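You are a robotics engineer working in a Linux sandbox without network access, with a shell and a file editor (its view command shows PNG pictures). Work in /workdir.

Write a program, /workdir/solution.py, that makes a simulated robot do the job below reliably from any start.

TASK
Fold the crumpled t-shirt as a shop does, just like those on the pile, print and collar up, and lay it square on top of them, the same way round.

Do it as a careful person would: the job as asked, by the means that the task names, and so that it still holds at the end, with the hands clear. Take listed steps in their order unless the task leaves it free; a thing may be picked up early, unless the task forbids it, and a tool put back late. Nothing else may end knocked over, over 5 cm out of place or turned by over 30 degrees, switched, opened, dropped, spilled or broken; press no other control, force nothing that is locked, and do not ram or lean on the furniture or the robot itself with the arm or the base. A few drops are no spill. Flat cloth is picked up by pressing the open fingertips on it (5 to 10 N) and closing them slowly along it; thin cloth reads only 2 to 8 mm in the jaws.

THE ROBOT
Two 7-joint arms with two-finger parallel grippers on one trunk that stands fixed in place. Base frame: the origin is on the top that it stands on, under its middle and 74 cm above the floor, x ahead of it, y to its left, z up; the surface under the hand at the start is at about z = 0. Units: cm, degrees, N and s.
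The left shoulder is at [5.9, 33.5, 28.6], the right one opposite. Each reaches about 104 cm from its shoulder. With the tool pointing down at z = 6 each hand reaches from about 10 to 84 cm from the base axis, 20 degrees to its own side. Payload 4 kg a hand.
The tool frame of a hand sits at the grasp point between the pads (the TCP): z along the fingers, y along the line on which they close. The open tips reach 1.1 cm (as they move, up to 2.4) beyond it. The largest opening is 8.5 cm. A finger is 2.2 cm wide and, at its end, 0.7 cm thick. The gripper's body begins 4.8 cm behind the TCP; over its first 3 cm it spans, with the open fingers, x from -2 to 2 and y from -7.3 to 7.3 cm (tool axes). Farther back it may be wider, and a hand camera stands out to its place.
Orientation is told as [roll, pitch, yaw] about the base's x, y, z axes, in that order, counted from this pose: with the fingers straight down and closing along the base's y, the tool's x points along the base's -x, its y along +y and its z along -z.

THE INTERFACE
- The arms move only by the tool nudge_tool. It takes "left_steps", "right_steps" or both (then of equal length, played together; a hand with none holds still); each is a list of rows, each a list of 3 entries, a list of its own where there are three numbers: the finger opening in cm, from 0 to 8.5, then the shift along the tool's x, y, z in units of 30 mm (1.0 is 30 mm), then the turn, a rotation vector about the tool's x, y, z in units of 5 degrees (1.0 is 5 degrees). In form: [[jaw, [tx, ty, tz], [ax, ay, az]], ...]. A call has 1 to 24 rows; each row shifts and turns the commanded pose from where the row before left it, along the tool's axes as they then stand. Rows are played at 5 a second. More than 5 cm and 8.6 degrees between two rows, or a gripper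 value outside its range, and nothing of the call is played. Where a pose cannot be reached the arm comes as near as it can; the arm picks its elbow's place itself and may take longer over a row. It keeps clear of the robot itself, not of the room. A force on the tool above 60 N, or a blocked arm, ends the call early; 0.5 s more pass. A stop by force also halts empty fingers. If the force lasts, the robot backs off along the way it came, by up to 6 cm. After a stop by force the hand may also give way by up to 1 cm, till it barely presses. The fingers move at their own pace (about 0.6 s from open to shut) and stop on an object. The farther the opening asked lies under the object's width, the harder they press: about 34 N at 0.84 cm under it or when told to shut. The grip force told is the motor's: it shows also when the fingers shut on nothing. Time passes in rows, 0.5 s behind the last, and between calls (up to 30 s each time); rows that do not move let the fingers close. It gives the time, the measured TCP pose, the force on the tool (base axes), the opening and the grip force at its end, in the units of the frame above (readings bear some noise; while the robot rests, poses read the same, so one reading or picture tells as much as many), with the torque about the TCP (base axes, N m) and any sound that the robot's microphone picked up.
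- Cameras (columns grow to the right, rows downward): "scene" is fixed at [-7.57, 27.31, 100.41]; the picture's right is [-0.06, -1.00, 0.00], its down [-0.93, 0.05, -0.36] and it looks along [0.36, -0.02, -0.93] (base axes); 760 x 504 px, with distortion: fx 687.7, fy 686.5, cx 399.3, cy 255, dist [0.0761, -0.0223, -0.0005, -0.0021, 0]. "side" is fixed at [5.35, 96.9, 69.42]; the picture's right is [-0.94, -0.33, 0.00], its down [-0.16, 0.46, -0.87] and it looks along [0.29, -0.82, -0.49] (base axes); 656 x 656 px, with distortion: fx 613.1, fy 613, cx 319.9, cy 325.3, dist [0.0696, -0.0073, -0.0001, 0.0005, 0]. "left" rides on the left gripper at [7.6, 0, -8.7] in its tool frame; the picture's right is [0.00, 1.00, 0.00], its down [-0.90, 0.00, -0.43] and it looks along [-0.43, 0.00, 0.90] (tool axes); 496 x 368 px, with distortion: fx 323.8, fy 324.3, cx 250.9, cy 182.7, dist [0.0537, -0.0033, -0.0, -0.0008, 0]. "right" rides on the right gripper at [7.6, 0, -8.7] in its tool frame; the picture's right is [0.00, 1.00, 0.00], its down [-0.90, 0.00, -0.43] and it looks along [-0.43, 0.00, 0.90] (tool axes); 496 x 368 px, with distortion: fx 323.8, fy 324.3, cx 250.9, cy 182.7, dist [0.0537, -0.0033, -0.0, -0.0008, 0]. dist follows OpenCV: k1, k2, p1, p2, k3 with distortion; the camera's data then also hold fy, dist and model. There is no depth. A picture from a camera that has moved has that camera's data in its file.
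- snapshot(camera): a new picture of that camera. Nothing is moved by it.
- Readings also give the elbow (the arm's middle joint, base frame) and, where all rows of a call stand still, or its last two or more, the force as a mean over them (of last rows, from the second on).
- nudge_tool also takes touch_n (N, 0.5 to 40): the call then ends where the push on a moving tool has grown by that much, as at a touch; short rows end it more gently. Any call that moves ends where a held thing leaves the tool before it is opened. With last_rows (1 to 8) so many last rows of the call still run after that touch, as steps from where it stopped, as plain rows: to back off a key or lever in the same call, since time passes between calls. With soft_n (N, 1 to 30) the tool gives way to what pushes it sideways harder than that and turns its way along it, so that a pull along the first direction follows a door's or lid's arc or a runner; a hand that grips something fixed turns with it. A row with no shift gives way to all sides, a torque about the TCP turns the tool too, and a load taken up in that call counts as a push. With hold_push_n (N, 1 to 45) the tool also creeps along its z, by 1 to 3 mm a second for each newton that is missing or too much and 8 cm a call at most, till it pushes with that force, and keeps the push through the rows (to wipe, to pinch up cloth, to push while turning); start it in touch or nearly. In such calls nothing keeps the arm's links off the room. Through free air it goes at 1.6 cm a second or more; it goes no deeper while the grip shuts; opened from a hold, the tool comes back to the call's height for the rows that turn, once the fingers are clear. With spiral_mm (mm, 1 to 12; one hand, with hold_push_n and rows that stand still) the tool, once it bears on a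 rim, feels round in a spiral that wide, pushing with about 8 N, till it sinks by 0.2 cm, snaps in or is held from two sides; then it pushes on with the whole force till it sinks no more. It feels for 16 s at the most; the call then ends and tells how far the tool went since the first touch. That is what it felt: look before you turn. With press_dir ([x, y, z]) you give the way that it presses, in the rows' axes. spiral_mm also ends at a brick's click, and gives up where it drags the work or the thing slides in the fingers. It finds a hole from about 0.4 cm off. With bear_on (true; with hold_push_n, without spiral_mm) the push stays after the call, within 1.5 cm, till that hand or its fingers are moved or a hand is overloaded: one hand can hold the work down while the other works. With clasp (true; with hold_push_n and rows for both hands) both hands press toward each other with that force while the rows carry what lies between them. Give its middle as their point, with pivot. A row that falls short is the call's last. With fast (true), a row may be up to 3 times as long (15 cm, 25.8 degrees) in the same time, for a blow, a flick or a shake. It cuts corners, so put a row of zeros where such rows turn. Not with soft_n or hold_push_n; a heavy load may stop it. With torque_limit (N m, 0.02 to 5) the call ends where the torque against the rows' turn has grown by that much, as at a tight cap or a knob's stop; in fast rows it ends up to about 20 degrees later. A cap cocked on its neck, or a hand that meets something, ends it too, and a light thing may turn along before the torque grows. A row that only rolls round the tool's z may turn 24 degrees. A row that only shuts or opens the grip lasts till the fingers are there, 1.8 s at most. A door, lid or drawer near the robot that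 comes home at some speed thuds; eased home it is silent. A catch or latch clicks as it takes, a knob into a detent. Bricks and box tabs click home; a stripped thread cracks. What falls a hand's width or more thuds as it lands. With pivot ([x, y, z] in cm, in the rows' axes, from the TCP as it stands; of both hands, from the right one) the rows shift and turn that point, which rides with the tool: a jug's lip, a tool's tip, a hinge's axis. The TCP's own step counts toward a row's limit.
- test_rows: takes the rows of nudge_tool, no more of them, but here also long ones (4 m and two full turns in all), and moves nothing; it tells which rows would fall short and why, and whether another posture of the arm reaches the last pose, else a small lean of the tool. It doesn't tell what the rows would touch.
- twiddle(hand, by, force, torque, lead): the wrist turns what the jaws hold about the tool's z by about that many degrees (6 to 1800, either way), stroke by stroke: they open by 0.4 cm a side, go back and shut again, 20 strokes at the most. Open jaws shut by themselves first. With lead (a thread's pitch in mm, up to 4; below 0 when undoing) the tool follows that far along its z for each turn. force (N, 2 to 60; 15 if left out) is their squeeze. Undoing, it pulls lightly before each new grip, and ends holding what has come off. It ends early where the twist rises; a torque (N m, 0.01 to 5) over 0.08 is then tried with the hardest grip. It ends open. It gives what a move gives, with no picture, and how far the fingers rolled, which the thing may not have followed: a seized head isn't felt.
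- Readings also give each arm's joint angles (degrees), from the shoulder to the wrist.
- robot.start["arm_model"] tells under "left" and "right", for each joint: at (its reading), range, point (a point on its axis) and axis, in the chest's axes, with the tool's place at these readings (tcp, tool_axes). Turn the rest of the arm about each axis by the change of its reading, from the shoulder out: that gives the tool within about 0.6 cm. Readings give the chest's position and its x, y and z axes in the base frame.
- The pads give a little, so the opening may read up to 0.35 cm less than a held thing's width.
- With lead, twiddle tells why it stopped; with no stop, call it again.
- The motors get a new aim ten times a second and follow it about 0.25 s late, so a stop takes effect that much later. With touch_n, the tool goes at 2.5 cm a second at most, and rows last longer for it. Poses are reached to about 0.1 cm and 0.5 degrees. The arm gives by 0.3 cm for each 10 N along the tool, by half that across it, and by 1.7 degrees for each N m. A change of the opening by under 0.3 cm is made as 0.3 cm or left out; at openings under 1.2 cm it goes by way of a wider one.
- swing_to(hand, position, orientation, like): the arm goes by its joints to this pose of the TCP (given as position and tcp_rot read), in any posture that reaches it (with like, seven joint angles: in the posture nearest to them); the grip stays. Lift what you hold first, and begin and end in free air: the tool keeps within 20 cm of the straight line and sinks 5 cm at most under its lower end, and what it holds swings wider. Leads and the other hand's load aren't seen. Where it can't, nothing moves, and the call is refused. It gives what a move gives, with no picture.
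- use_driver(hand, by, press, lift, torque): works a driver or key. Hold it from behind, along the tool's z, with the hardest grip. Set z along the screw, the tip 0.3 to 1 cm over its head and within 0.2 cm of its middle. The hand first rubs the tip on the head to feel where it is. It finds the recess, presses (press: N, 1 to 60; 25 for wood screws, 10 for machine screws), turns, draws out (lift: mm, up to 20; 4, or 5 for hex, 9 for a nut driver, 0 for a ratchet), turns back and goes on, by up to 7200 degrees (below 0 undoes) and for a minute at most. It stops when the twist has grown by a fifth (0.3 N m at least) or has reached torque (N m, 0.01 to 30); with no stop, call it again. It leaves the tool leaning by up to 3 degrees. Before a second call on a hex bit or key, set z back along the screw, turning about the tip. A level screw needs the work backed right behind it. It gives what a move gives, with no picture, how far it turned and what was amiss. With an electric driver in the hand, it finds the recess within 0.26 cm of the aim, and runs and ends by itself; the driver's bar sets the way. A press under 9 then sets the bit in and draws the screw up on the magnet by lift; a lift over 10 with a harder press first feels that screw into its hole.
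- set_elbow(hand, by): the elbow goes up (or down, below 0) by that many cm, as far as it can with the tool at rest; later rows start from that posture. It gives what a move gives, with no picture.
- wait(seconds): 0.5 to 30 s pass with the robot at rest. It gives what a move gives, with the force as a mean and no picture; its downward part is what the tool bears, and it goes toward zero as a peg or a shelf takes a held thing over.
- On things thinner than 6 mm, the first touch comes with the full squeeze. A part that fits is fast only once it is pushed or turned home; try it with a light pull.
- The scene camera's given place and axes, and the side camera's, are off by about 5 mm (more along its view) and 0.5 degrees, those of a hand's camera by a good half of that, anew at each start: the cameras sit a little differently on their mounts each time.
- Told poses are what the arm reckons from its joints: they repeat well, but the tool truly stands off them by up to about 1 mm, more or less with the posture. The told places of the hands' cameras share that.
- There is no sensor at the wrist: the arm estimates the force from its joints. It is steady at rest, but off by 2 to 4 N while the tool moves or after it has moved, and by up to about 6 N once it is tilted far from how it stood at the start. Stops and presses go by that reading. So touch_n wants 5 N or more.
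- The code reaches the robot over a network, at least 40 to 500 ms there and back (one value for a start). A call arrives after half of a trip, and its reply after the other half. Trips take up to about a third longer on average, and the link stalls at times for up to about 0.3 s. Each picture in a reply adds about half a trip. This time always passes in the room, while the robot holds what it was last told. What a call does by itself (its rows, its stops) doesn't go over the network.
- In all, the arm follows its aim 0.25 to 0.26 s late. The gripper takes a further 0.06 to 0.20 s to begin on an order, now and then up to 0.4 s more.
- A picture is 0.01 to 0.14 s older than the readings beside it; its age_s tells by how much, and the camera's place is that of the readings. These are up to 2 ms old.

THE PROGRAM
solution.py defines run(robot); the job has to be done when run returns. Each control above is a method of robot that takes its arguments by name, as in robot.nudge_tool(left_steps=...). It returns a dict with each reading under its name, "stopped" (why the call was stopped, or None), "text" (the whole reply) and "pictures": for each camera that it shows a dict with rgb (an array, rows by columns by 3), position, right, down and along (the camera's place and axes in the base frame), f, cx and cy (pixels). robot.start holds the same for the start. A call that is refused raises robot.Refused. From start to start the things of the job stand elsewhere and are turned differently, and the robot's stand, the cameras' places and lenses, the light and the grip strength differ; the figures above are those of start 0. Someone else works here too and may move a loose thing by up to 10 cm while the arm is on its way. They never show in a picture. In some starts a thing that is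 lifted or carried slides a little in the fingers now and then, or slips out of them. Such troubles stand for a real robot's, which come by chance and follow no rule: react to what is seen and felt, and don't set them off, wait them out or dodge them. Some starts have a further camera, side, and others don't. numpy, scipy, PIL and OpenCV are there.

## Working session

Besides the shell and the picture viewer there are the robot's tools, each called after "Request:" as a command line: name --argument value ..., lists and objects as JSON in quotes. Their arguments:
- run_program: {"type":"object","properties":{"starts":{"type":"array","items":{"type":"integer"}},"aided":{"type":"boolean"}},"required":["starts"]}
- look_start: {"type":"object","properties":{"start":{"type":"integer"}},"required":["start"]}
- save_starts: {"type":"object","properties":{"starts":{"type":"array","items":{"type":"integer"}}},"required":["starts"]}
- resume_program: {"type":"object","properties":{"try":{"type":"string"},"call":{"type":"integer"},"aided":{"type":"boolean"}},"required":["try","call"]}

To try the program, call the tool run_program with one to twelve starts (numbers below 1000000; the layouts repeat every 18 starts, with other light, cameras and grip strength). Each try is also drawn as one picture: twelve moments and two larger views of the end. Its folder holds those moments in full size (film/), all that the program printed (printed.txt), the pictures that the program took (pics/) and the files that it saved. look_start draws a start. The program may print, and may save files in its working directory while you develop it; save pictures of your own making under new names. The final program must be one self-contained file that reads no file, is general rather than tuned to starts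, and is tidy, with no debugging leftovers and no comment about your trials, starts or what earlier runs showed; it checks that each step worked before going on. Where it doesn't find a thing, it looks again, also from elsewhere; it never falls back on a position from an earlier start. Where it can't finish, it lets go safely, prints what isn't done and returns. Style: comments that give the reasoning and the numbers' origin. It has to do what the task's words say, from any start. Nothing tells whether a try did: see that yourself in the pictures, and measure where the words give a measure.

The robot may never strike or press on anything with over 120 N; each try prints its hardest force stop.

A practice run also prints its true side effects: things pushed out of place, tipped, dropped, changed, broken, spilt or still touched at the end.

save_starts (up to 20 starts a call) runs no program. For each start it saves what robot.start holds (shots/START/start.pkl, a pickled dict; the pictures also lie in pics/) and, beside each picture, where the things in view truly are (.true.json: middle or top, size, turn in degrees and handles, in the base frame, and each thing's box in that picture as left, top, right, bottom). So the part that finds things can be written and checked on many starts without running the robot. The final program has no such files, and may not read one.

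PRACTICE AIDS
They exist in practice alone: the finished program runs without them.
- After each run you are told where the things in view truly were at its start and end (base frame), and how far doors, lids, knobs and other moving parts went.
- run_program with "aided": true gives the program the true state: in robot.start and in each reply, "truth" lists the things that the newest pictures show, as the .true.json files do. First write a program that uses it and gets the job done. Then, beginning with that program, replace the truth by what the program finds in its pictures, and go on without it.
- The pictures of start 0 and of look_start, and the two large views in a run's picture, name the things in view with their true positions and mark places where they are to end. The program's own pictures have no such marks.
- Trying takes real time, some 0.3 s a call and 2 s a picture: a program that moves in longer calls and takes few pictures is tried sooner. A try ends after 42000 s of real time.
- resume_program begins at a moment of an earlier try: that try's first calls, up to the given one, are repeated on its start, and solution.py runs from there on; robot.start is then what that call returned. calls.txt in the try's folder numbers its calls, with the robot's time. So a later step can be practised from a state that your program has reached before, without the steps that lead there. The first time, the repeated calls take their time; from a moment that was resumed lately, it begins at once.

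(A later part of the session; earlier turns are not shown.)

```bash
cd /workdir && cat dev/f_find.py
```

```text
# ---------------------------------------------------------------- finding the pile and the shirt

DISC_RADIUS = 4.68  # of the print's blue disc, measured on the pile's shirts


def blue_pixels(rgb):
    r, g, b = np.moveaxis(cv2.GaussianBlur(np.asarray(rgb, np.float32), (0, 0), 1.0), -1, 0)
    return (b - g > 0.13 * b + 2) & (g - r > 0.2 * g) & (b > 45)


def read_prints(cam, centre, half, z):
    """Every whole print, taken to lie on the level z: (middle of its disc, bearing of the collar, radius)."""
    chart = Chart(centre, half, 5)
    rgb, free, blue, cloth = chart.warp(cam, z, cam['rgb'], ~cam['hidden'], blue_pixels(cam['rgb']), cloth_pixels(cam['rgb']))
    xy, found = chart.cells(), []
    blobs, count = ndimage.label(shrink(grow(blue * free > 0.5, 5), 5))
    for i in 1 + np.flatnonzero(np.bincount(blobs.ravel())[1:] > 20 * chart.scale ** 2):
        hull = cv2.convexHull(xy[blobs == i].astype(np.float32))
        moments, reach = cv2.moments(hull), cv2.minEnclosingCircle(hull)[1]
        middle, radius = np.array([moments['m10'], moments['m01']]) / moments['m00'], np.sqrt(moments['m00'] / np.pi)
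        if not (3.5 < reach < 6.2 and radius > 0.85 * reach):
            continue
        # The text is a bar paler than the cloth, just beyond the disc on the side away from the collar.
        red = rgb[..., 0] / np.maximum(rgb[..., 1], 1)
        pale = np.clip((red - np.median(red[cloth > 0.5])) / 0.3, 0, 1) * (free > 0.5)
        bar = np.array([(x, y) for x in np.arange(-5, 5.1, 0.5) for y in (-0.4, 0, 0.4)])

        def contrast(a, d):
            rows = [chart.read(pale, middle + (bar - (0, d + e)) @ turn2(a - 90).T).mean() for e in (0, -1.3, 1.4)]
            return rows[0] - max(rows[1:]), a, d

        _, a, d = max(contrast(a, d) for a in range(0, 360, 5) for d in radius * np.arange(1.2, 1.6, 0.1))
        strength, a, d = max(contrast(a + b, d + e) for b in range(-6, 7) for e in (-0.3, 0, 0.3))
        if strength > 0.3:
            found.append((middle, a + 2, reach))  # the letters' weight slants the bar by 2 degrees
    return found


class Pile:
    """The top shirt of the pile; its y axis points to the collar."""
    size = np.array([18.9, 22.9])
    DISC_AT = -2.25  # where a folded shirt's print lies along its length

    def __init__(self, disc_middle, collar, top):
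        self.collar, self.top, self.axes = collar, top, turn2(collar - 90)
        self.centre = disc_middle - self.DISC_AT * heading(collar)

    def local(self, xy):
        return (xy - self.centre) @ self.axes

    def world(self, xy):
        return self.centre + np.asarray(xy) @ self.axes.T

    def box(self, margin):
        return self.world(np.array([(-1, -1), (1, -1), (1, 1), (-1, 1)]) * (self.size / 2 + margin))

    def covers(self, cam):
        """The pixels of a picture that the pile may fill; its lower shirts stand out by up to a centimetre."""
        outline = project(cam, [at(xy, z) for xy in self.box(0.9) for z in (0, self.top - 1)])
        mask = np.zeros(cam['hidden'].shape, np.uint8)
        if outline.min() > -5e3:
            cv2.fillConvexPoly(mask, cv2.convexHull(outline.astype(np.int32)), 1)
        return mask > 0


def piles_in(cam, centre, half):
    """The prints that lie well above the table, in the middle of a cloth rectangle of a folded shirt's size."""
    found, cloth = [], ndimage.binary_fill_holes(cloth_pixels(cam['rgb']))
    for middle, collar, radius in read_prints(cam, centre, half, 6):
        # A print that looks larger than it is lies nearer to the camera.
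        eye, nearer = cam['position'], DISC_RADIUS / radius
        top = eye[2] - (eye[2] - 6) * nearer
        level = (top + 6) / 2 if eye[2] < 55 else 6
        pile = Pile(eye[:2] + (middle - eye[:2]) * (eye[2] - level) / (eye[2] - 6), collar, level)
        ring = np.vstack([np.linspace(a, b, 8) for a, b in zip(pile.box(-2.8), np.roll(pile.box(-2.8), 1, 0))])
        u, v = project(cam, np.c_[ring, np.full(len(ring), level)]).T
        seen = ndimage.map_coordinates((~cam['hidden']).astype(float), [v, u], order=0) > 0
        if seen.mean() > 0.6 and ndimage.map_coordinates(cloth.astype(float), [v, u], order=0)[seen].mean() > 0.7:
            found.append(pile)
    return found


class Sighting:
    """The shirt as seen from above, put together from one or more pictures."""

    def __init__(self, room, cams, near, z=0.5):
        self.chart = chart = Chart(near, 62, 4)
        self.known, cloth, self.blue = np.zeros((3, chart.n, chart.n), bool)
        self.rgb = np.zeros((chart.n, chart.n, 3), np.float32)
        on_table = grow(chart.fill(room.corners), 10 * chart.scale)
        for cam in cams:
            pile = room.pile.covers(cam)
            teal = cloth_pixels(cam['rgb']) & ~pile
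            free = ~cam['hidden'] | teal  # nothing on the robot is teal
            rgb, free, teal, blue = chart.warp(cam, z, cam['rgb'], free, teal, blue_pixels(cam['rgb']) & teal)
            new = (free > 0.99) & ~self.known
            self.rgb[new], cloth[new], self.blue[new] = rgb[new], teal[new] > 0.5, blue[new] > 0.5
            self.known |= new
        # White and orange of the print are holes in the teal; a gap in the cloth that shows the table is larger.
        parts, count = ndimage.label(grow(shrink(cloth & on_table, 2), 2))
        sizes = np.bincount(parts.ravel(), minlength=2)[1:] / chart.scale ** 2
        self.mask = ndimage.binary_fill_holes(grow(parts == 1 + sizes.argmax(), 2) & cloth) if sizes.max() > 100 else parts < 0
        self.blue &= shrink(self.mask, 2)
        self.area = self.mask.sum() / chart.scale ** 2
        self.points = chart.cells()[self.mask]
        self.cut_off = chart.cells()[grow(self.mask, 2) & ~self.known]
        if self.area:
            self.centre = self.points.mean(0)
            contours = cv2.findContours(self.mask.astype(np.uint8), cv2.RETR_EXTERNAL, cv2.CHAIN_APPROX_NONE)[0]
            self.outline = chart.world(max(contours, key=len)[:, 0])

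    def inside(self, xy, margin):
        """The nearest point that lies this far inside the outline."""
        core = self.chart.cells()[shrink(self.mask, margin * self.chart.scale)]
        return core[np.linalg.norm(core - xy, axis=1).argmin()]

    def tip_near(self, xy, radius=5.):
        """The outline's sharpest point within this radius, and the direction from it into the cloth."""
        apart = np.linalg.norm(self.outline - xy, axis=1)
        nearby = self.outline[apart <= max(radius, apart.min())]
        inside = np.linalg.norm(self.points[::3] - nearby[:, None], axis=-1) < 5
        best = inside.sum(1).argmin()
        return nearby[best], unit(self.points[::3][inside[best]].mean(0) - nearby[best])


def note_pile(room, cam):
    """Someone may have moved the pile: take it from any picture that shows it well."""
    found = [p for p in piles_in(cam, room.pile.centre, 26) if np.linalg.norm(p.centre - room.pile.centre) < 14]
    if found:
        room.pile = min(found, key=lambda p: np.linalg.norm(p.centre - room.pile.centre))
    return bool(found)


def survey(arms):
    """Finds the table and the pile; returns where the shirt is."""
    room, pictures = arms.room, arms.robot.start['pictures']
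    cams = [arms.mark(name, pictures[name]) for name in ('scene', 'side', 'left', 'right') if name in pictures]
    for cam in cams:
        room.add(cam)
        room.fit()
    chart, visited = room.chart, []
    cells = chart.cells()
    for _ in range(9):
        piles = [p for cam in cams[::-1] for p in piles_in(cam, room.corners.mean(0), 80)]
        room.pile = piles[0] if piles else None
        on_table = grow(chart.fill(room.corners), 4)
        seen, cloth = np.zeros((2, chart.n, chart.n))
        for cam in cams:
            free = ~cam['hidden'] & ~(room.pile.covers(cam) if room.pile else False)
            free, teal = chart.warp(cam, 2, free, cloth_pixels(cam['rgb']) & free)
            seen, cloth = seen + free, cloth + teal
        parts, count = ndimage.label(shrink(on_table & (cloth > 0.5 * seen + 0.1), 1))
        blobs = sorted((cells[parts == i + 1] for i in range(count)), key=len, reverse=True)
        blobs = [b.mean(0) for b in blobs if len(b) > 25]
        if room.pile and blobs:
            return blobs[0]
        # Something is missing: look at any cloth not yet seen from above, then at the largest unseen part of the table.
        unseen = ndimage.uniform_filter((grow(on_table, 8) & (seen < 0.5)) + 0.01 * on_table, 31) * shrink(on_table, 10)
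        for place in visited:
            unseen[np.linalg.norm(cells - place, axis=-1) < 18] = 0
        places = [b for b in blobs if all(np.linalg.norm(b - v) > 12 for v in visited)]
        visited.append(places[0] if places else cells.reshape(-1, 2)[unseen.argmax()])
        cams.append(look_at(arms, patch(visited[-1], 24)))
        room.fit()
    raise Trouble('the %s was not found' % ('shirt' if room.pile else 'pile'))


def see_shirt(arms, points, z=0.5, heights=(52, 60, 68)):
    """Looks at the shirt from above, again and from elsewhere till all of it has been seen."""
    room, cams, near = arms.room, [], points.mean(0)[:2]
    for attempt in range(4):
        cams.append(look_at(arms, points, heights, avoid=[c['position'] for c in cams]))
        room.fit()
        note_pile(room, cams[-1])
        shirt = Sighting(room, cams, near, z)
        if shirt.area and len(shirt.cut_off) < 24:
            return shirt
        if shirt.area:
            points = np.vstack([patch(xy, 7) for xy in shirt.cut_off[::1 + len(shirt.cut_off) // 5]] + [patch(shirt.centre, 8)])
        else:
            points = patch(near + 18 * heading(120 * attempt), 25)
    if shirt.area:
        return shirt
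    raise Trouble('the shirt was not found')


# The right half of the flat shirt, measured from above: x across, y toward the collar, 0 at the neck's middle.
HALF = np.array([(0, 0), (3.5, 0.2), (5.2, 1.0), (13.5, -2.8), (24.2, -10), (19, -18), (15.8, -16.6), (15.8, -41.2)])
PATTERN = np.vstack([HALF, HALF[:0:-1] * (-1, 1)])
HALF_WIDTH, LENGTH = 15.8, 41.2


class Fit:
    """The pattern laid over a sighting so that as much of their outlines agree as can. Folds only take cloth
    away from the pattern, so outline that falls inside it costs nothing and outline outside it does."""
    sheet = Chart((0, -20), 60, 4)
    inside = sheet.fill(PATTERN)
    distance = (ndimage.distance_transform_edt(~inside) - ndimage.distance_transform_edt(inside)) / sheet.scale

    def __init__(self, shirt, before=None):
        """With `before`, the shirt has been folded where it lay, and the fit is only touched up."""
        self.shirt, edge = shirt, shirt.outline[::3]

        def loss(pose):
            return -self.merit(self.sheet.read(self.distance, (edge - pose[:2]) @ turn2(pose[2])), 0.9).sum()

        starts = [np.r_[before.neck, before.collar - 90]] if before else self.guesses(edge)
        best = min((minimize(loss, p, method='Nelder-Mead',
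                             options=dict(initial_simplex=p + np.eye(4, 3) * (1, 1, 3), xatol=.05, fatol=.05))
                    for p in starts), key=lambda r: r.fun)
        self.neck, self.collar, self.axes = best.x[:2], best.x[2] + 90, turn2(best.x[2])
        self.agreement, self.outline = -best.fun / len(edge), self.local(shirt.outline)

    def guesses(self, edge):
        grid, trials = Chart(self.shirt.centre, 50, 1), []
        drawn = np.zeros((grid.n, grid.n), np.float32)
        np.add.at(drawn, tuple(np.clip(np.round(grid.pixel(edge)), 0, grid.n - 1).astype(int).T[::-1]), 1)
        wide, offsets = self.merit(self.distance, 1.4), Chart((0, 0), 68, 1).cells()
        for angle in range(0, 360, 6):
            scores = cv2.matchTemplate(self.sheet.read(wide, offsets @ turn2(angle) + (0, -20)), drawn, cv2.TM_CCORR)
            row, column = np.unravel_index(scores.argmax(), scores.shape)
            middle = self.shirt.centre - (np.array([column, row]) - (len(scores) - 1) / 2)
            trials.append((scores.max(), *(middle + 20 * heading(angle + 90)), angle))
        return [np.array(t[1:]) for t in sorted(trials, reverse=True)[:5]]

    @staticmethod
    def merit(distance, width):
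        return np.exp(-(distance / width) ** 2 / 2) - 0.35 * np.clip(distance - 1, 0, 5)

    def world(self, xy):
        return self.neck + np.asarray(xy, float) @ self.axes.T

    def local(self, xy):
        return (xy - self.neck) @ self.axes

    def shown(self, *corners, within=1.5):
        """The part of this run of the pattern's outline that the sighting's outline follows."""
        points = self.world(np.vstack([np.linspace(a, b, 2 + int(np.linalg.norm(np.subtract(a, b)))) for a, b in zip(corners, corners[1:])]))
        return (np.linalg.norm(points[:, None] - self.shirt.outline, axis=-1).min(1) < within).mean()

    def side_at(self, side, y):
        """How far out the cloth reaches on this side (1 or -1) at this y."""
        near = self.outline[abs(self.outline[:, 1] - y) < 1]
        return (side * near[:, 0]).max() if len(near) else 0.

    def end_at(self, end, x):
        """The y that the cloth reaches at this x, toward the collar (1) or the hem (-1)."""
        near = self.outline[abs(self.outline[:, 0] - x) < 1]
        return end * (end * near[:, 1]).max() if len(near) else -20.

    def farthest(self, direction, near, radius):
        """The outline's point round `near` that lies farthest in this direction."""
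        apart = np.linalg.norm(self.outline - near, axis=1)
        nearby = self.outline[apart <= max(radius, apart.min() + 2)]
        reach = nearby @ unit(direction)
        return nearby[reach > reach.max() - 0.4].mean(0)
```

```bash
cd /workdir && cat dev/g_cloth.py
```

```text
# ---------------------------------------------------------------- handling cloth

CLOSE_ROWS = [1, 1, .75, .5, .25, 0, 0]


def pinch(arms, carry, opening=3.5):
    """Brings the hands to the start of their tracks and pinches the cloth there; True if all hold some."""
    arms.travel(carry.approach())
    arms.jaw.update({h: opening for h in carry.hands})
    # Aimed just over the cloth; the press itself finds it.
    arms.must_play({h: [(p + 2.5 * UP, R), (p, R)] for h, [(p, R)] in carry.paths(0, 1).items()})
    arms.work_jaws({h: [opening * part for part in CLOSE_ROWS] for h in carry.hands}, hold_push_n=7)
    return len(holding(arms, carry.hands)) == len(carry.hands)


def holding(arms, hands):
    """Empty jaws read 0; the thinnest pinch of this cloth reads 1.5 mm."""
    return [h for h in hands if arms.gap(h) > 0.09]


def let_go(arms, hands, away=(0, 0), opening=3.):
    """Opens a little, so that the fingers do not shove the cloth, and draws them up and away."""
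    arms.work_jaws({h: [opening] for h in hands})
    paths = {}
    for h in hands:
        p, R = arms.pose(h)
        paths[h] = [(p + at(away, 2), R), (p + at(away, max(6, APPROACH + TIP - p[2])), R)]
    arms.play(paths)


def set_down(arms, hand, depth):
    """After a slip: the hand that still holds the shirt lays it out alone, well inside the table."""
    room, (p, R), tip = arms.room, arms.pose(hand), arms.tip(hand)
    lean = unit(-R[:2, 2]) * np.degrees(np.arccos(min(1, -R[2, 2])))
    yaw = told_angles((leaned(0, lean) @ TOOL_DOWN).T @ R)[2]
    places = Chart(tip[:2], 40, 0.25).cells().reshape(-1, 2)
    cost = np.maximum(16 - np.min(room.elbow_room(places), 0), 0) + np.linalg.norm(places - tip[:2], axis=1) / 12
    for place in places[np.argsort(cost + room.ease.low(hand, places))[:40:4]]:
        over = at(place, tip[2])
        tips = np.vstack([np.linspace(tip, over, 4), np.linspace(over, at(place, 5), 5)[1:]])
        carry = Carry(room, [Track(hand, Way(tips, 0, 0), yaw, lean)])
        if carry.slack > 0 and arms.find_ways(carry.rest, making_way=False) is not None:
            arms.travel(carry.rest)
            arms.play(carry.paths(1))
            break
    let_go(arms, [hand])


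class Ease:
    """Maps of how far a hand must lean to work at a place: on the table, and at the height of a hanging shirt."""

    def __init__(self, room):
        self.chart, self.maps = Chart((10, 0), 96, 0.25), {}
        cells = self.chart.cells()
        near = room.elbow_room(cells)[1] > -16
        for hand, z in itertools.product(HANDS, (1, 42)):
            xy = cells[near]
            out, cost = unit(xy - SHOULDER[hand][:2]), np.full(len(xy), 20.)
            for lean, side in itertools.product((0, -15, 15, -30, 30, -45), (60, 180, 300)):
                R = leaned(bearing(out.T) + side, out * lean)
                room_left = slack(room, hand, joints_for(hand, np.c_[xy, np.full(len(xy), z)], R))
                cost = np.minimum(cost, (lean / (25 if z < 9 else 45)) ** 2 + np.maximum(2 - room_left, 0) ** 2)
            self.maps[hand, z] = np.full(near.shape, 20.)
            self.maps[hand, z][near] = cost

    def low(self, hand, xy):
        return self.chart.read(self.maps[hand, 1], np.atleast_2d(xy))

    def high(self, hand, xy):
        return self.chart.read(self.maps[hand, 42], np.atleast_2d(xy))

    def pair(self, first, second):
        """For two hands that work side by side, each at its list of places."""
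        costs = []
        for a, b in ((first, second), (second, first)):
            crossed = abs(wrap(bearing(np.atleast_2d(b[0] - a[0]).T) + 90))
            costs.append(sum(self.low('left', p) for p in a) / len(a) + sum(self.low('right', p) for p in b) / len(b)
                         + (np.maximum(crossed - 60, 0) / 40) ** 2)
        return np.minimum(*costs)


class Lay:
    """Lifting the shirt by one or two points till it hangs, and laying it out by drawing it over the table.
    The lay's own frame has its origin where the hands end, and y toward where they go.

    points, closings: where the jaws pinch, and along which bearings they close.
    out: the bearing from the cloth to the held edge. Drawn that way, the shirt keeps its face up.
    span: the hands' distance with the edge taut; felt by force unless `known`.
    cover: points, in the lay's frame, that the cloth will cover.
    drag: how far its far end is drawn over the table, which pulls out its folds."""
    TOP = 8  # index of the point at which the shirt hangs and is stretched

    def __init__(self, points, closings, out, span, cover, flips=(False, True), known=False, splay=None,
                 lean=(0, 0), play=30, level=0., thick=0., drag=5.):
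        self.points, self.closings, self.out, self.span = np.array(points), closings, out, span
        self.cover, self.flips, self.known, self.splay = cover, flips, known, splay
        self.lean, self.play, self.level, self.thick, self.drag = lean, play, level, thick, drag
        self.depth, self.two = -cover[:, 1].min(), len(points) == 2

    def ways(self, end, toward, flip, long_way=False):
        n, turn = heading(toward), wrap(toward - self.out - 180 * flip)
        turn -= 360 * np.sign(turn) * long_way
        middle, edge = self.points.mean(0), self.points[-1] - self.points[0]
        apart = np.linalg.norm(edge)
        height, top = self.level + self.depth + 3, end - n * (self.depth + self.drag)
        over = middle - heading(self.out) * self.depth / 3 + 0.15 * (top - middle)
        loose = (min(apart, self.span) - 1 if self.known else np.clip(apart, 20, 0.75 * self.span)) if self.two else 0
        # Columns: the middle of the held edge, its height, the hands' distance, the part of the turn made.
        keys = np.array([[*middle, 0.5 + self.thick, apart, 0],
                         [*(0.85 * middle + 0.15 * over), 7, 0.7 * apart + 0.3 * loose, 0],
                         [*over, 0.85 * height, loose, 0.15], [*top, height, loose, 1], [*top, height, self.span, 1],
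                         [*end, self.level + 1.5 + self.thick, self.span, 1]])
        steps = np.array([0, 1, 4, 7, self.TOP, 14])
        index = np.arange(steps[-1] + 1)
        rows = np.array([np.interp(index, steps, column) for column in keys.T]).T
        along = heading(bearing(edge) + turn * rows[:, 4]).T * rows[:, 3:4] / 2
        # Turning the shirt over, the fingers turn over with its edge as far as they can.
        wish = flip * (np.interp(index, (0, 3), (self.lean[0], 0))[:, None] * heading(self.out)
                       + np.interp(index, (self.TOP + 1, 13), (0, self.lean[1]))[:, None] * n)
        ways = []
        for sign, closing in zip((-1, 1), self.closings):
            turns = turn * rows[:, 4]
            if self.splay:  # a crumpled corner is untwisted till it points out of the cloth
                into = bearing(-n * heading(self.splay)[0] - sign * unit(along[-1]) * heading(self.splay)[1])
                turns = turns + wrap(into - closing - turn) * np.minimum(index / 5, 1)
            ways.append(Way(np.c_[rows[:, :2] + sign * along, rows[:, 2]], turns, closing, self.play, wish))
        return ways

    def carry_to(self, room, end, toward, flip, orders=None, long_way=False):
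        ways = self.ways(end, toward, flip, long_way)
        curtain = np.linspace(ways[0].tips, ways[-1].tips, 9)[:, 3:, :2].reshape(-1, 1, 2)
        if (np.linalg.norm(curtain - [(0, 0), (6, 33), (6, -33)], axis=-1) < (5, 7, 7)).any():
            return None
        return plan_carry(room, ways, orders, tries=2 if orders else 4)

    def plan(self, room, merit=None, check=None):
        """Tries the placements with the most room and the least turning first. `merit` adds to their cost what
        comes next, `check` does so thoroughly for the few that are tried."""
        ends = np.array([(x, y) for x in range(-60, 91, 3) for y in range(-90, 91, 3)], float)
        ends = ends[np.min(room.elbow_room(ends), 0) > 1]
        ease, options, line = room.ease, [], bearing(self.points[-1] - self.points[0])
        last = self.cover[self.cover[:, 1] < 8 - self.depth] - (0, self.drag)
        for toward in room.angle + np.arange(0, 360, 15):
            n, axes = heading(toward), turn2(toward - 90)
            blocked, edge = room.elbow_room(ends[:, None] + self.cover @ axes.T)
            start = room.elbow_room(ends[:, None] + last @ axes.T)[0]
            cost = 7 * (np.maximum(4 - blocked, 0) ** 2).mean(1) + 2 * (np.maximum(7 - edge, 0) ** 2).mean(1) ** 0.8 \
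                + 0.2 * (np.maximum(1 - start, 0) ** 2).mean(1) + (merit(ends, toward) if merit else 0)
            for flip, hands in itertools.product(self.flips, itertools.permutations(HANDS, len(self.points))):
                turn = wrap(toward - self.out - 180 * flip)
                total, half = cost + (turn / 150) ** 2, heading(line + turn) * self.span / 2
                for hand, sign, point in zip(hands, (-1, 1), self.points):
                    total = total + ease.low(hand, ends + sign * half) + ease.low(hand, point) \
                        + ease.high(hand, ends + sign * half - n * (self.depth + self.drag))
                if self.two:  # the left hand had better stay on the left all through the turn
                    crossed = abs(wrap(line + np.linspace(0, turn, 5) + (90 if hands[0] == 'left' else -90)))
                    total = total + ((np.maximum(crossed - 60, 0) / 40) ** 2)[[0, -1]].sum() + 20 * (crossed.max() > 150)
                options += [(total[i], i, toward, flip, hands) for i in np.argsort(total)[:25]]
        best, tried = None, []
        for cost, i, toward, flip, hands in sorted(options):
            if any((flip, hands) == o[2:] and np.linalg.norm(ends[i] - o[0]) + abs(wrap(toward - o[1])) / 3 < 8 for o in tried):
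                continue
            if len(tried) >= 45 or (best and (cost + 1 > best[0] or len(tried) > 16)):
                break
            tried.append((ends[i], toward, flip, hands))
            carry = self.carry_to(room, ends[i], toward, flip, [hands])
            if carry:
                cost += carry.strain / 3 + (check(ends[i], toward) if check else 0)
                if best is None or cost < best[0]:
                    best = cost, carry, ends[i], toward, flip
        if best:
            self.cost, self.carry, self.end, self.toward, self.flip = best
        return best is not None

    def perform(self, arms, opening=3.5):
        """True if the shirt was held all the way. Leaves in `expected` the points where to look for it."""
        carry, hands = self.carry, self.carry.hands
        self.expected = self.covered(self.points.mean(0), self.out)
        if not pinch(arms, carry, opening):
            let_go(arms, hands)
            return False
        for first, end in ((1, self.TOP), (self.TOP, self.TOP + 1), (self.TOP + 1, None)):
            if first == self.TOP and self.two and not self.known:
                self.stretch(arms)
            else:
                arms.must_play(carry.paths(first, end), stride=4.4)
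            held = holding(arms, hands)
            if len(held) < len(hands):
                if held and end:
                    set_down(arms, held[0], self.depth)
                else:
                    let_go(arms, hands)
                self.expected = patch(arms.tip((held or hands)[0])[:2], 24)
                return False
        let_go(arms, hands, heading(self.toward))
        self.expected = self.covered(self.end, self.toward)
        return True

    def covered(self, end, toward):
        middle = self.cover.mean(0)
        xy = end + (middle + 1.15 * (self.cover - middle)) @ turn2(toward - 90).T
        return np.c_[xy, np.zeros(len(xy))]

    def stretch(self, arms):
        """Apart till the edge is taut; the stop comes 0.25 s late, and that much is given back."""
        carry = self.carry
        arms.play(carry.paths(self.TOP, self.TOP + 1), stride=1.5, touch_n=5)
        apart = arms.tip(carry.hands[1]) - arms.tip(carry.hands[0])
        self.held = np.linalg.norm(apart) - (2 if arms.state['stopped'] else 0)
        for t, sign in zip(carry.tracks, (1, -1)):
            t.tips[self.TOP:] += sign * unit(apart) * (self.span - self.held) / 2


def cover_of(polygon):
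    """Points 5 cm apart that fill a polygon, with its corners."""
    polygon = np.asarray(polygon, float)
    chart = Chart(polygon.mean(0), 40, 0.2)
    return np.vstack([chart.cells()[chart.fill(polygon)], polygon])


def fold_ways(points, targets, closings, level, lean, play=15):
    """Arcs over a fold line. They are flatter than circles, so that the part left lying is never pulled;
    the fingers turn over with the cloth as far as they can."""
    t = np.linspace(0, 1, 9)[:, None]
    ways = []
    for p, q, closing in zip(points, targets, closings):
        z = level[0] + (level[1] - level[0]) * t + 0.36 * np.linalg.norm(q - p) * np.sin(np.pi * t)
        ways.append(Way(np.hstack([p + (q - p) * (1 - np.cos(np.pi * t)) / 2, z]), 0, closing, play,
                        unit(q - p) * (lean[1] * t - lean[0] * (1 - t))))
    return ways


def fold_over(arms, carry, opening=3.5):
    """True if the cloth was held all the way."""
    if pinch(arms, carry, opening):
        arms.must_play(carry.paths(1), stride=3)
    held = holding(arms, carry.hands) == carry.hands
    let_go(arms, carry.hands, unit(carry.tracks[0].tips[-1, :2] - carry.tracks[0].tips[0, :2]) * held)
    return held
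```

```bash
cd /workdir && cat dev/h_job.py dev/harness.py
```

```text
# ---------------------------------------------------------------- the job

V = dict(hem='A', side='X', half='hem', hands=1, lean=35)
FOLD_AT = 9.4  # the side folds, from the middle: half the pile's width
SIDES = (-1, 1)


def note(*what):
    pass


def hem_lay(fit, flip):
    inset, closing = {'A': ((2., 2.), 45), 'B': ((2.5, 1.4), 0), 'C': ((1.5, 2.3), 90)}[V['hem']]
    corners = [fit.farthest((s, -1), (s * HALF_WIDTH, -LENGTH), 5) for s in SIDES]
    points = [fit.shirt.inside(fit.world(c + np.multiply(inset, (-s, 1))), 1.2) for c, s in zip(corners, SIDES)]
    out = bearing(points[1] - points[0]) - 90
    return Lay(points, [out + 90 + s * (90 - closing) for s in SIDES][::-1], out, 30,
               cover_of((PATTERN + (0, LENGTH - 2)) * (0.95, -1)), flips=(flip,), lean=(V['lean'], V['lean']), play=15)


def corner_lay(shirt, places, span=47, depth=30):
    """By the two tips near these places."""
    tips, intos = zip(*(shirt.tip_near(p) for p in places))
    points = [tip + 2.8 * into for tip, into in zip(tips, intos)]
    out = bearing(points[1] - points[0]) + 90
    out += 180 * ((shirt.centre - points[0]) @ heading(out) > 0)
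    return Lay(points, [bearing(into) for into in intos], out, span,
               cover_of([(-23, 1), (23, 1), (16, -8), (16, -depth), (-16, -depth), (-16, -8)]), splay=60)


def tip_lay(shirt, place):
    """By the one tip near this place; whatever then trails is a corner."""
    tip, into = shirt.tip_near(place)
    return Lay([tip + 2.8 * into], [bearing(into)], bearing(-into), 0,
               cover_of([(-3, 2), (3, 2), (11, -22), (9, -43), (-9, -43), (-11, -22)]), flips=(False,), play=45)


def side_fold_ways(world, collar, side, corner, sleeve, second):
    inset = {'X': (2.2, 1.8), 'Y': (1.4, 2.6)}[V['side']]
    points = np.array([corner + (-side * inset[0], inset[1]), sleeve - (side * 2.5, 0)])
    # The pleat in the jaws takes up some cloth, so the hands stop that much short of the mirrored place.
    targets = points * (-1, 1) + (side * (2 * FOLD_AT + 1.0), 0)
    return fold_ways(world(points), world(targets), [collar + 90 * (V['side'] == 'X')] * 2, (0.5, 1.8 + 0.7 * second),
                     (V['lean'], V['lean']))


def half_fold_ways(world, collar, middle, hem, xs):
    if V['half'] == 'hem':
        points, targets = [(middle + x, hem + 2.2) for x in xs], [(middle + x, -4.5) for x in xs]
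    else:
        points, targets = [(middle + x, -2.6) for x in xs], [(middle + x, -38.6) for x in xs]
    ways = fold_ways(world(points), world(targets), [collar] * len(xs), (1., 3.), (0, V['lean']))
    return ways


def folding_cost(room, ends, toward):
    """How awkward the three folds would be after a hem lay that ends at these places."""
    def place(x, y):
        return ends + np.array([x, -(y + LENGTH - 2)]) @ turn2(toward - 90).T

    return (sum(room.ease.pair([place(14 * s, -39), place(6 * s, -39)], [place(21 * s, -11), place(-2 * s, -11)]) for s in SIDES)
            + room.ease.pair([place(-6, -39), place(-6, -4)], [place(6, -39), place(6, -4)]))


def folding_check(room, end, toward):
    def world(xy):
        return end - (np.asarray(xy) + (0, LENGTH - 2)) @ turn2(toward - 90).T

    cost = 0
    for ways in [side_fold_ways(world, toward + 180, s, np.array([s * HALF_WIDTH, -LENGTH]), np.array([s * 23, -10.]), 0) for s in SIDES] \
            + [half_fold_ways(world, toward + 180, 0, -LENGTH, (-6.3, 6.3))]:
        carry = plan_carry(room, ways, tries=1)
        cost += carry.strain / 6 if carry else 6
    return cost


def lies_flat(fit):
    sides = [fit.side_at(s, y) for s in SIDES for y in (-20, -26, -32)]
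    hem = [fit.end_at(-1, x) for x in (-9, 0, 9)]
    note('flat?', np.round(sides, 1), np.round(hem, 1), round(fit.shown(*PATTERN[[-3, -2, -1, 0, 1, 2, 3]], within=1.8), 2))
    return (fit.shown(*PATTERN[[-3, -2, -1, 0, 1, 2, 3]], within=1.8) > 0.85 and min(sides) > HALF_WIDTH - 2.5
            and max(hem) < 4.5 - LENGTH)


def next_lay(room, shirt, fit, rounds):
    """The first of the promising lays for which there is room."""
    face_up = shirt.blue.sum() > 4 * shirt.chart.scale ** 2
    hem = fit.shown((-HALF_WIDTH, -LENGTH), (HALF_WIDTH, -LENGTH), within=1.8)
    note('agreement %.2f hem %.2f face_up %s' % (fit.agreement, hem, face_up))
    if fit.agreement > 0.4 and (hem > 0.8 or lies_flat(fit)):
        lay = hem_lay(fit, face_up)
        if lay.plan(room, lambda ends, toward: folding_cost(room, ends, toward), lambda end, toward: folding_check(room, end, toward)):
            return lay, 'hem'
    sleeves = fit.world([(-23, -10), (23, -10)])
    hull = cv2.convexHull(shirt.outline.astype(np.float32))[:, 0]
    ends = hull[list(np.unravel_index(np.linalg.norm(hull[:, None] - hull, axis=-1).argmax(), (len(hull),) * 2))]
    if shirt.area > 760 and fit.agreement > 0.4 and np.linalg.norm(sleeves[:, None] - shirt.outline, axis=-1).min(1).max() < 7:
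        ends = sleeves
    if np.linalg.norm(ends[0] - ends[1]) > 33:
        lay = corner_lay(shirt, ends)
        if lay.plan(room):
            return lay, 'corners'
    for place in sorted(ends, key=lambda p: -np.linalg.norm(p - shirt.centre)):
        lay = tip_lay(shirt, place)
        if lay.plan(room, lambda ends, toward: 2 * room.ease.pair([ends], [ends - 38 * heading(toward)])):
            return lay, 'tip'
    raise Trouble('no corner of the shirt is within reach')


def look(arms, points, z=0.5, **options):
    return see_shirt(arms, points, z, **options)


def spread_out(arms, shirt):
    """Lays the shirt out again and again till it is flat and face down."""
    for rounds in range(7):
        fit = Fit(shirt)
        if shirt.area > 1100 and lies_flat(fit) and shirt.blue.sum() < 4 * shirt.chart.scale ** 2:
            return fit
        lay, kind = next_lay(arms.room, shirt, fit, rounds)
        note('LAY', kind, 'cost %.1f' % lay.cost, lay.end, lay.toward, 'flip', lay.flip, 'strain %.1f slack %.1f' % (lay.carry.strain, lay.carry.slack))
        note('held', lay.perform(arms), getattr(lay, 'held', None))
        shirt = look(arms, lay.expected)
    raise Trouble('the shirt would not lie flat')


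def strip_report(fit):
    note('STRIP', [np.round([fit.side_at(s, y) for y in (-4, -10, -16, -22, -28, -34, -38)], 1).tolist() for s in SIDES],
         np.round([fit.end_at(-1, x) for x in (-6, 0, 6)], 1), np.round([fit.end_at(1, x) for x in (-6, 0, 6)], 1))


def outline_points(fit):
    xy = fit.shirt.centre + 1.1 * (fit.shirt.outline[::20] - fit.shirt.centre)
    return np.c_[xy, np.zeros(len(xy))]


def fold(arms, fit):
    room = arms.room
    for second, side in enumerate(SIDES):
        for attempt in range(2):
            corner = fit.farthest((side, -1), (side * HALF_WIDTH, -LENGTH), 6)
            sleeve = fit.farthest((side, 0), (side * 22, -10), 7)
            ways = side_fold_ways(fit.world, fit.collar, side, corner, sleeve, second)
            carry = plan_carry(room, ways)
            note('SIDE', side, corner.round(1), sleeve.round(1), carry and (round(carry.strain, 1), [t.leans[[0, -1]].round().tolist() for t in carry.tracks]))
            held = all(fold_over(arms, c) for c in ([carry] if carry else [plan_carry(room, [w]) for w in ways]))
            fit = Fit(look(arms, outline_points(fit), 1.), fit)
            strip_report(fit)
            if held:
                break
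    middle = np.mean([fit.side_at(1, y) - fit.side_at(-1, y) for y in (-36, -33)]) / 2
    for attempt in range(2):
        hem = max(fit.end_at(-1, middle + x) for x in (-6, 6))
        carry = plan_carry(room, half_fold_ways(fit.world, fit.collar, middle, hem, (-6.3, 6.3))) \
            or plan_carry(room, half_fold_ways(fit.world, fit.collar, middle, hem, (0,)))
        note('HALF', middle, hem, carry.hands, round(carry.strain, 1), [t.leans[[0, -1]].round().tolist() for t in carry.tracks])
        if fold_over(arms, carry):
            break
    fit.shirt = look(arms, outline_points(fit), 1.5)
    fit.outline = fit.local(fit.shirt.outline)
    strip_report(fit)
    return fit


def put_on_pile(arms, fit):
    room, flip = arms.room, V['half'] == 'hem'
    note_pile(room, look_at(arms, patch(room.pile.centre, 16, room.pile.top), heights=(38, 44)))
    end = -1 if flip else 1
    edge = np.mean([fit.end_at(end, x) for x in (-5, 0, 5)])
    middle = np.mean([fit.side_at(1, y) - fit.side_at(-1, y) for y in edge - end * np.array([3, 5, 7])]) / 2
    for xs in ((-6.2, 6.2), (0,))[2 - V['hands']:]:
        lay = Lay(fit.world([(middle + x, edge - 2 * end) for x in xs]), [fit.collar] * len(xs), fit.collar + 180 * flip, 2 * xs[-1],
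                  cover_of([(-9, 2), (9, 2), (9, -20), (-9, -20)]), known=True, lean=(0, V['lean']), play=0, level=room.pile.top, thick=1., drag=3)
        lay.end, lay.toward = room.pile.world((0, -10)), room.pile.collar + 180
        lay.carry = lay.carry_to(room, lay.end, lay.toward, flip) or lay.carry_to(room, lay.end, lay.toward, flip, long_way=True)
        if lay.carry:
            break
    note('CARRY', lay.carry.hands, round(lay.carry.strain, 1), [t.leans[[0, -1]].round().tolist() for t in lay.carry.tracks])
    note('held', lay.perform(arms, 4.))


def run(robot):
    room = Room()
    arms = Arms(robot, room)
    near = survey(arms)
    shirt = look(arms, patch(near, 20), 1.5)
    room.ease = Ease(room)
    put_on_pile(arms, fold(arms, spread_out(arms, shirt)))


# ======== development harness (not part of the final program)
import time as _time, pickle as _pickle, traceback as _tb, sys as _sys, builtins as _bi
_log = open('log.txt', 'w'); _t0 = _time.time(); _count = [0]
def print(*a):
    _log.write(' '.join(map(str, a)) + '\n'); _log.flush()
class _Spy:
    def __init__(s, r): s._r = r; s.start = r.start; s.Refused = r.Refused; s.truth = r.start.get('truth')
    def __getattr__(s, name):
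        def call(**kw):
            _count[0] += 1
            try: l = getattr(s._r, name)(**kw)
            except s.Refused as e:
                _count[0] -= 1; print('   REFUSED', name, str(e)[:300]); raise
            if l.get('truth'): s.truth = l['truth']
            opts = {k: (len(v) if k.endswith('steps') else np.round(v).tolist() if k == 'like' else v) for k, v in kw.items() if k not in ('position', 'orientation')}
            print(f"   #{_count[0]} {name} {opts} t={l.get('t')} real={_time.time()-_t0:.0f} {l.get('stopped') or ''}")
            if 't' in l:
                for x in l['text'].splitlines():
                    if not x.startswith(('t:', 'left_', 'right_', 'chest')) and 'allow a turn' not in x: print('      !!', x)
                for h in HANDS:
                    if h + '_steps' in kw or kw.get('hand') == h:
                        print('       ', h, l[h + '_position'], l[h + '_tcp_rot'], 'F', l[h + '_force'], 'gap', l[h + '_finger_gap'], l[h + '_finger_force'], 'q', np.round(l[h + '_joint angles']).astype(int).tolist())
                for t in l.get('truth') or []:
                    if 'neck' in t and name == 'nudge_tool': print('        truth', t['own_corners'], t['neck'], t['lies_open'], t['top_z'])
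            return l
        return call
_picture = Arms.picture
def _saving_picture(self, name):
    cam = _picture(self, name)
    _pickle.dump(dict(cam, rgb=cam['rgb'].clip(0, 255).astype(np.uint8), hidden=np.packbits(cam['hidden']), truth=self.robot.truth, name=name), open('cam%03d.pkl' % _count[0], 'wb'))
    return cam
Arms.picture = _saving_picture
_run = run
def run(robot):
    try: _run(_Spy(robot))
    except Exception:
        print(_tb.format_exc()); _bi.print(_tb.format_exc()[-400:])
```

```bash
cd /workdir && cat dev/x2.py dv.py sheet.py t_j1.py; ls runs | tail -30; ls start0/pics; ls view
```

```text
def tr(robot): return [t for t in robot.truth if 'neck' in t][0]
def report(robot, shirt, tag):
    t = tr(robot); c = np.array(t['own_corners'])
    print('SEE', tag, 'area %.0f blue %.0f' % (shirt.area, shirt.blue.sum() / 16), 'open', t['lies_open'], t['own_corners'], t['neck'], 'top', t['top_z'],
          'd', np.round([np.linalg.norm(c[i] - c[j]) for i, j in itertools.combinations(range(4), 2)], 1).tolist())
def grip_at(shirt, xy, inset=2.8, radius=4):
    tip, into = shirt.tip_near(xy, radius)
    return tip + inset * into, into
def run(robot):
    k = int(round(sum(robot.start['left_joint angles']) * 10 + robot.start['pictures']['scene']['f'] * 100)) % 6
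    room = Room(); arms = Arms(robot, room)
    near = survey(arms)
    shirt = see_shirt(arms, near, 20, z=1.5); report(robot, shirt, 0)
    closing = 0 if k % 2 else 90
    print('VARIANT', k, 'closing', closing)
    far = shirt.outline[np.linalg.norm(shirt.outline - shirt.centre, axis=1).argmax()]
    lay = Lay([grip_at(shirt, far)], 0, 43, 24, shirt.centre, closing=closing)
    t0 = _time.time(); print('plan', lay.plan(room), lay.cost, lay.end, lay.toward, 'strain', lay.carry.strain, lay.carry.slack, _time.time() - t0)
    print('held', lay.perform(arms))
    shirt = see_shirt(arms, lay.end - heading(lay.toward) * 21, 27); report(robot, shirt, 1)
    s = shirt.outline @ heading(lay.toward)
    lay = Lay([grip_at(shirt, shirt.outline[s.argmax()]), grip_at(shirt, shirt.outline[s.argmin()])], 48, 32, 42, shirt.centre, inward=(60, 60), closing=closing)
    for step in range(2, 5):
        t0 = _time.time()
        while not lay.plan(room) and lay.depth > 22:
            lay.depth -= 4; lay.span -= 2; print('shrunk', lay.span, lay.depth)
        print('plan', lay.cost, lay.end, lay.toward, lay.side, 'strain', lay.carry.strain, lay.carry.slack, _time.time() - t0)
        print('held', lay.perform(arms), getattr(lay, 'held', None))
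        shirt = see_shirt(arms, lay.end - heading(lay.toward) * 19, 31); report(robot, shirt, step)
        c = np.array(tr(robot)['own_corners'])[:, :2]
        shown = [np.linalg.norm(shirt.outline - p, axis=1).min() < 2.5 for p in c]
        orders = [[(2, 3), (0, 1), (0, 2), (1, 3), (0, 3), (1, 2)], [(0, 1), (2, 3), (0, 2), (1, 3), (0, 3), (1, 2)], [(0, 2), (1, 3), (0, 3), (1, 2), (2, 3), (0, 1)]]
        order = orders[(k // 2 + step) % 3]
        i, j = ([p for p in order if shown[p[0]] and shown[p[1]] and np.linalg.norm(c[p[0]] - c[p[1]]) > 15] + order)[0]
        print('PAIR', i, j, shown)
        lay = Lay([grip_at(shirt, c[i], radius=2), grip_at(shirt, c[j], radius=2)], {1: 36, 5: 52}.get(i + j, 48), 37, 42, shirt.centre, inward=(45, 45), closing=closing)
import glob,pickle
for _f in sorted(glob.glob('/workdir/dev/[a-h]_*.py')): exec(open(_f).read())
def loadcam(f):
    c=pickle.load(open(f,'rb')); h,w=c['rgb'].shape[:2]
    c['hidden']=np.unpackbits(c['hidden'])[:h*w].reshape(h,w)>0; c['rgb']=c['rgb'].astype(np.float32); return c
def startcams(i):
    d=pickle.load(open(f'/workdir/shots/{i}/start.pkl','rb')); J={h:d[h+'_joint angles'] for h in HANDS}
    return {c:dict(p,rgb=balanced(p['rgb']),hidden=hidden_by_robot(p,c,J)) for c,p in d['pictures'].items()}
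def tile(ims,cols,f):
    h=max(i.shape[0] for i in ims); w=max(i.shape[1] for i in ims)
    ims=[np.pad(np.clip(i,0,255).astype(np.uint8),((0,h-i.shape[0]),(0,w-i.shape[1]),(0,0))) for i in ims]
    ims+= [ims[0]*0]*(-len(ims)%cols)
    cv2.imwrite(f,np.vstack([np.hstack(ims[i:i+cols]) for i in range(0,len(ims),cols)])[:,:,::-1])
import json,time
def truth_of(s):
    T={}
    for f in sorted(glob.glob(f'/workdir/shots/{s}/pics/*.true.json')):
        for t in json.load(open(f))['things']: T[tuple(t['centre'])]=t
    return list(T.values())
def room_of(s):
    import os
    f=f'/tmp/room{s}.pkl'
    room=Room()
    if os.path.exists(f): room.__dict__.update(pickle.load(open(f,'rb')))
    else:
        for c in list(startcams(s).values())+[loadcam(f) for f in sorted(glob.glob(f'/workdir/runs/007_start{s}/cam*.pkl'))]: room.add(c); room.fit()
        pickle.dump({k:v for k,v in room.__dict__.items() if k!='chart'},open(f,'wb'))
    T=truth_of(s); P=[t for t in T if 'folded' in t['name']]
    t=max(P,key=lambda t:t['centre'][2]) if P else dict(centre=[.9,52.1],yaw=74)
    room.pile=Pile(np.array(t['centre'][:2])-2.25*heading(t['yaw']+90),t['yaw']+90,6.2)
    return room,[t for t in T if 'neck' in t][0]
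class Draw:
    def __init__(s,room,title=''):
        s.im=np.full((450,450,3),255,np.uint8); s.poly(room.corners,(150,150,150)); s.poly(room.pile.box(0),(0,150,150))
        s.line([room.pile.centre,room.pile.centre+11*heading(room.pile.collar)],(0,150,150))
        for p in((6,33),(6,-33),(0,0)): cv2.circle(s.im,tuple(s.px(p)),12,(0,0,0),1)
        n,o=room.sides[room.back]; t=np.array([-n[1],n[0]]); s.line([n*(o+2)-t*90,n*(o+2)+t*90],(150,80,0))
        cv2.putText(s.im,title,(3,14),0,.45,(0,0,0),1)
    def px(s,p): p=np.asarray(p,float); return np.stack([225-p[...,1]*2.5,270-p[...,0]*2.5],-1).astype(np.int32)
    def poly(s,p,c): cv2.polylines(s.im,[s.px(np.asarray(p)[:,:2])],True,c,1)
    def line(s,p,c): cv2.polylines(s.im,[s.px(np.asarray(p)[:,:2])],False,c,1)
    def carry(s,c):
        for t in c.tracks:
            col=(255,0,0) if t.hand=='left' else (0,0,255); s.line(t.tips,col); cv2.circle(s.im,tuple(s.px(t.tips[0,:2])),3,col,-1)
# sheet.py run starts... : top views of every sighting
from dv import *
import sys,re
run=sys.argv[1]; rows=[]
for s in sys.argv[2:]:
    d=f'runs/{run}_start{s}'; last=None; row=[]
    for line in open(d+'/log.txt'):
        m=re.match(r'\s+#(\d+) snapshot',line)
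        if m: last=int(m.group(1))
        if line.startswith('SEE'):
            c=loadcam(f'{d}/cam{last:03d}.pkl'); T=[t for t in c['truth'] if 'neck' in t]
            if not T: continue
            t=T[0]; ch=Chart(t['centre'][:2],32,4.5,-90); im=ch.warp(c,.5,c['rgb'])[0][::-1].clip(0,255).astype(np.uint8).copy()
            for k,p in zip('hHsSn',t['own_corners']+[t['neck']]):
                u,v=ch.pixel(p[:2]); cv2.putText(im,k,(int(u)-4,ch.n-int(v)+4),0,.45,(255,0,0),1)
            cv2.putText(im,f"{s}: {line.split()[1]} {t['lies_open']}",(3,14),0,.5,(255,255,0),1); row.append(im)
    rows.append(row)
n=max(map(len,rows)); tile([im for r in rows for im in r+[r[0]*0]*(n-len(r))],n,'view/a.png')
from dv import *
from t_t1 import sees
import sys
G=globals()
def note(*a): print('     ',*a)
ims=[]
for s,k in [(0,0),(0,1),(0,2),(0,3),(3,2),(4,3),(5,3),(7,2),(9,2),(12,2),(15,2),(6,3)]:
    room,_=room_of(s%18); t0=time.time(); room.ease=Ease(room); t1=time.time()
    cams=[loadcam(f) for f in sees('008',s)[k]]; t=[t for t in cams[-1]['truth'] if 'neck' in t][0]
    S=Sighting(room,cams,np.array(t['centre'][:2])); F=Fit(S)
    import dv; dv.note=note
    lay,kind=next_lay(room,S,F,0); print(s,k,kind,'cost %.1f'%lay.cost,lay.end,lay.toward,lay.flip,'strain %.1f slack %.1f'%(lay.carry.strain,lay.carry.slack),'ease %.1f plan %.1f'%(t1-t0,time.time()-t1))
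    d=Draw(room,f'{s}:{k} {kind}'); d.poly(S.outline,(0,0,0)); d.carry(lay.carry)
    for p in lay.covered(lay.end,lay.toward): cv2.circle(d.im,tuple(d.px(p[:2])),1,(0,180,0),-1)
    ims.append(d.im[60:340])
tile(ims,4,'view/a.png')
004_start12
004_start3
004_start30
004_start6
005_start12
006_start12
007_start0
007_start1
007_start10
007_start11
007_start13
007_start14
007_start15
007_start16
007_start2
007_start4
007_start6
007_start8
008_start0
008_start12
008_start15
008_start17
008_start2
008_start3
008_start30
008_start4
008_start5
008_start6
008_start7
008_start9
000_left.json
000_left.png
000_right.json
000_right.png
000_scene.json
000_scene.png
000_side.json
000_side.png
a.png
m0.png
m1.png
o0.png
o1.png
sd.png
```

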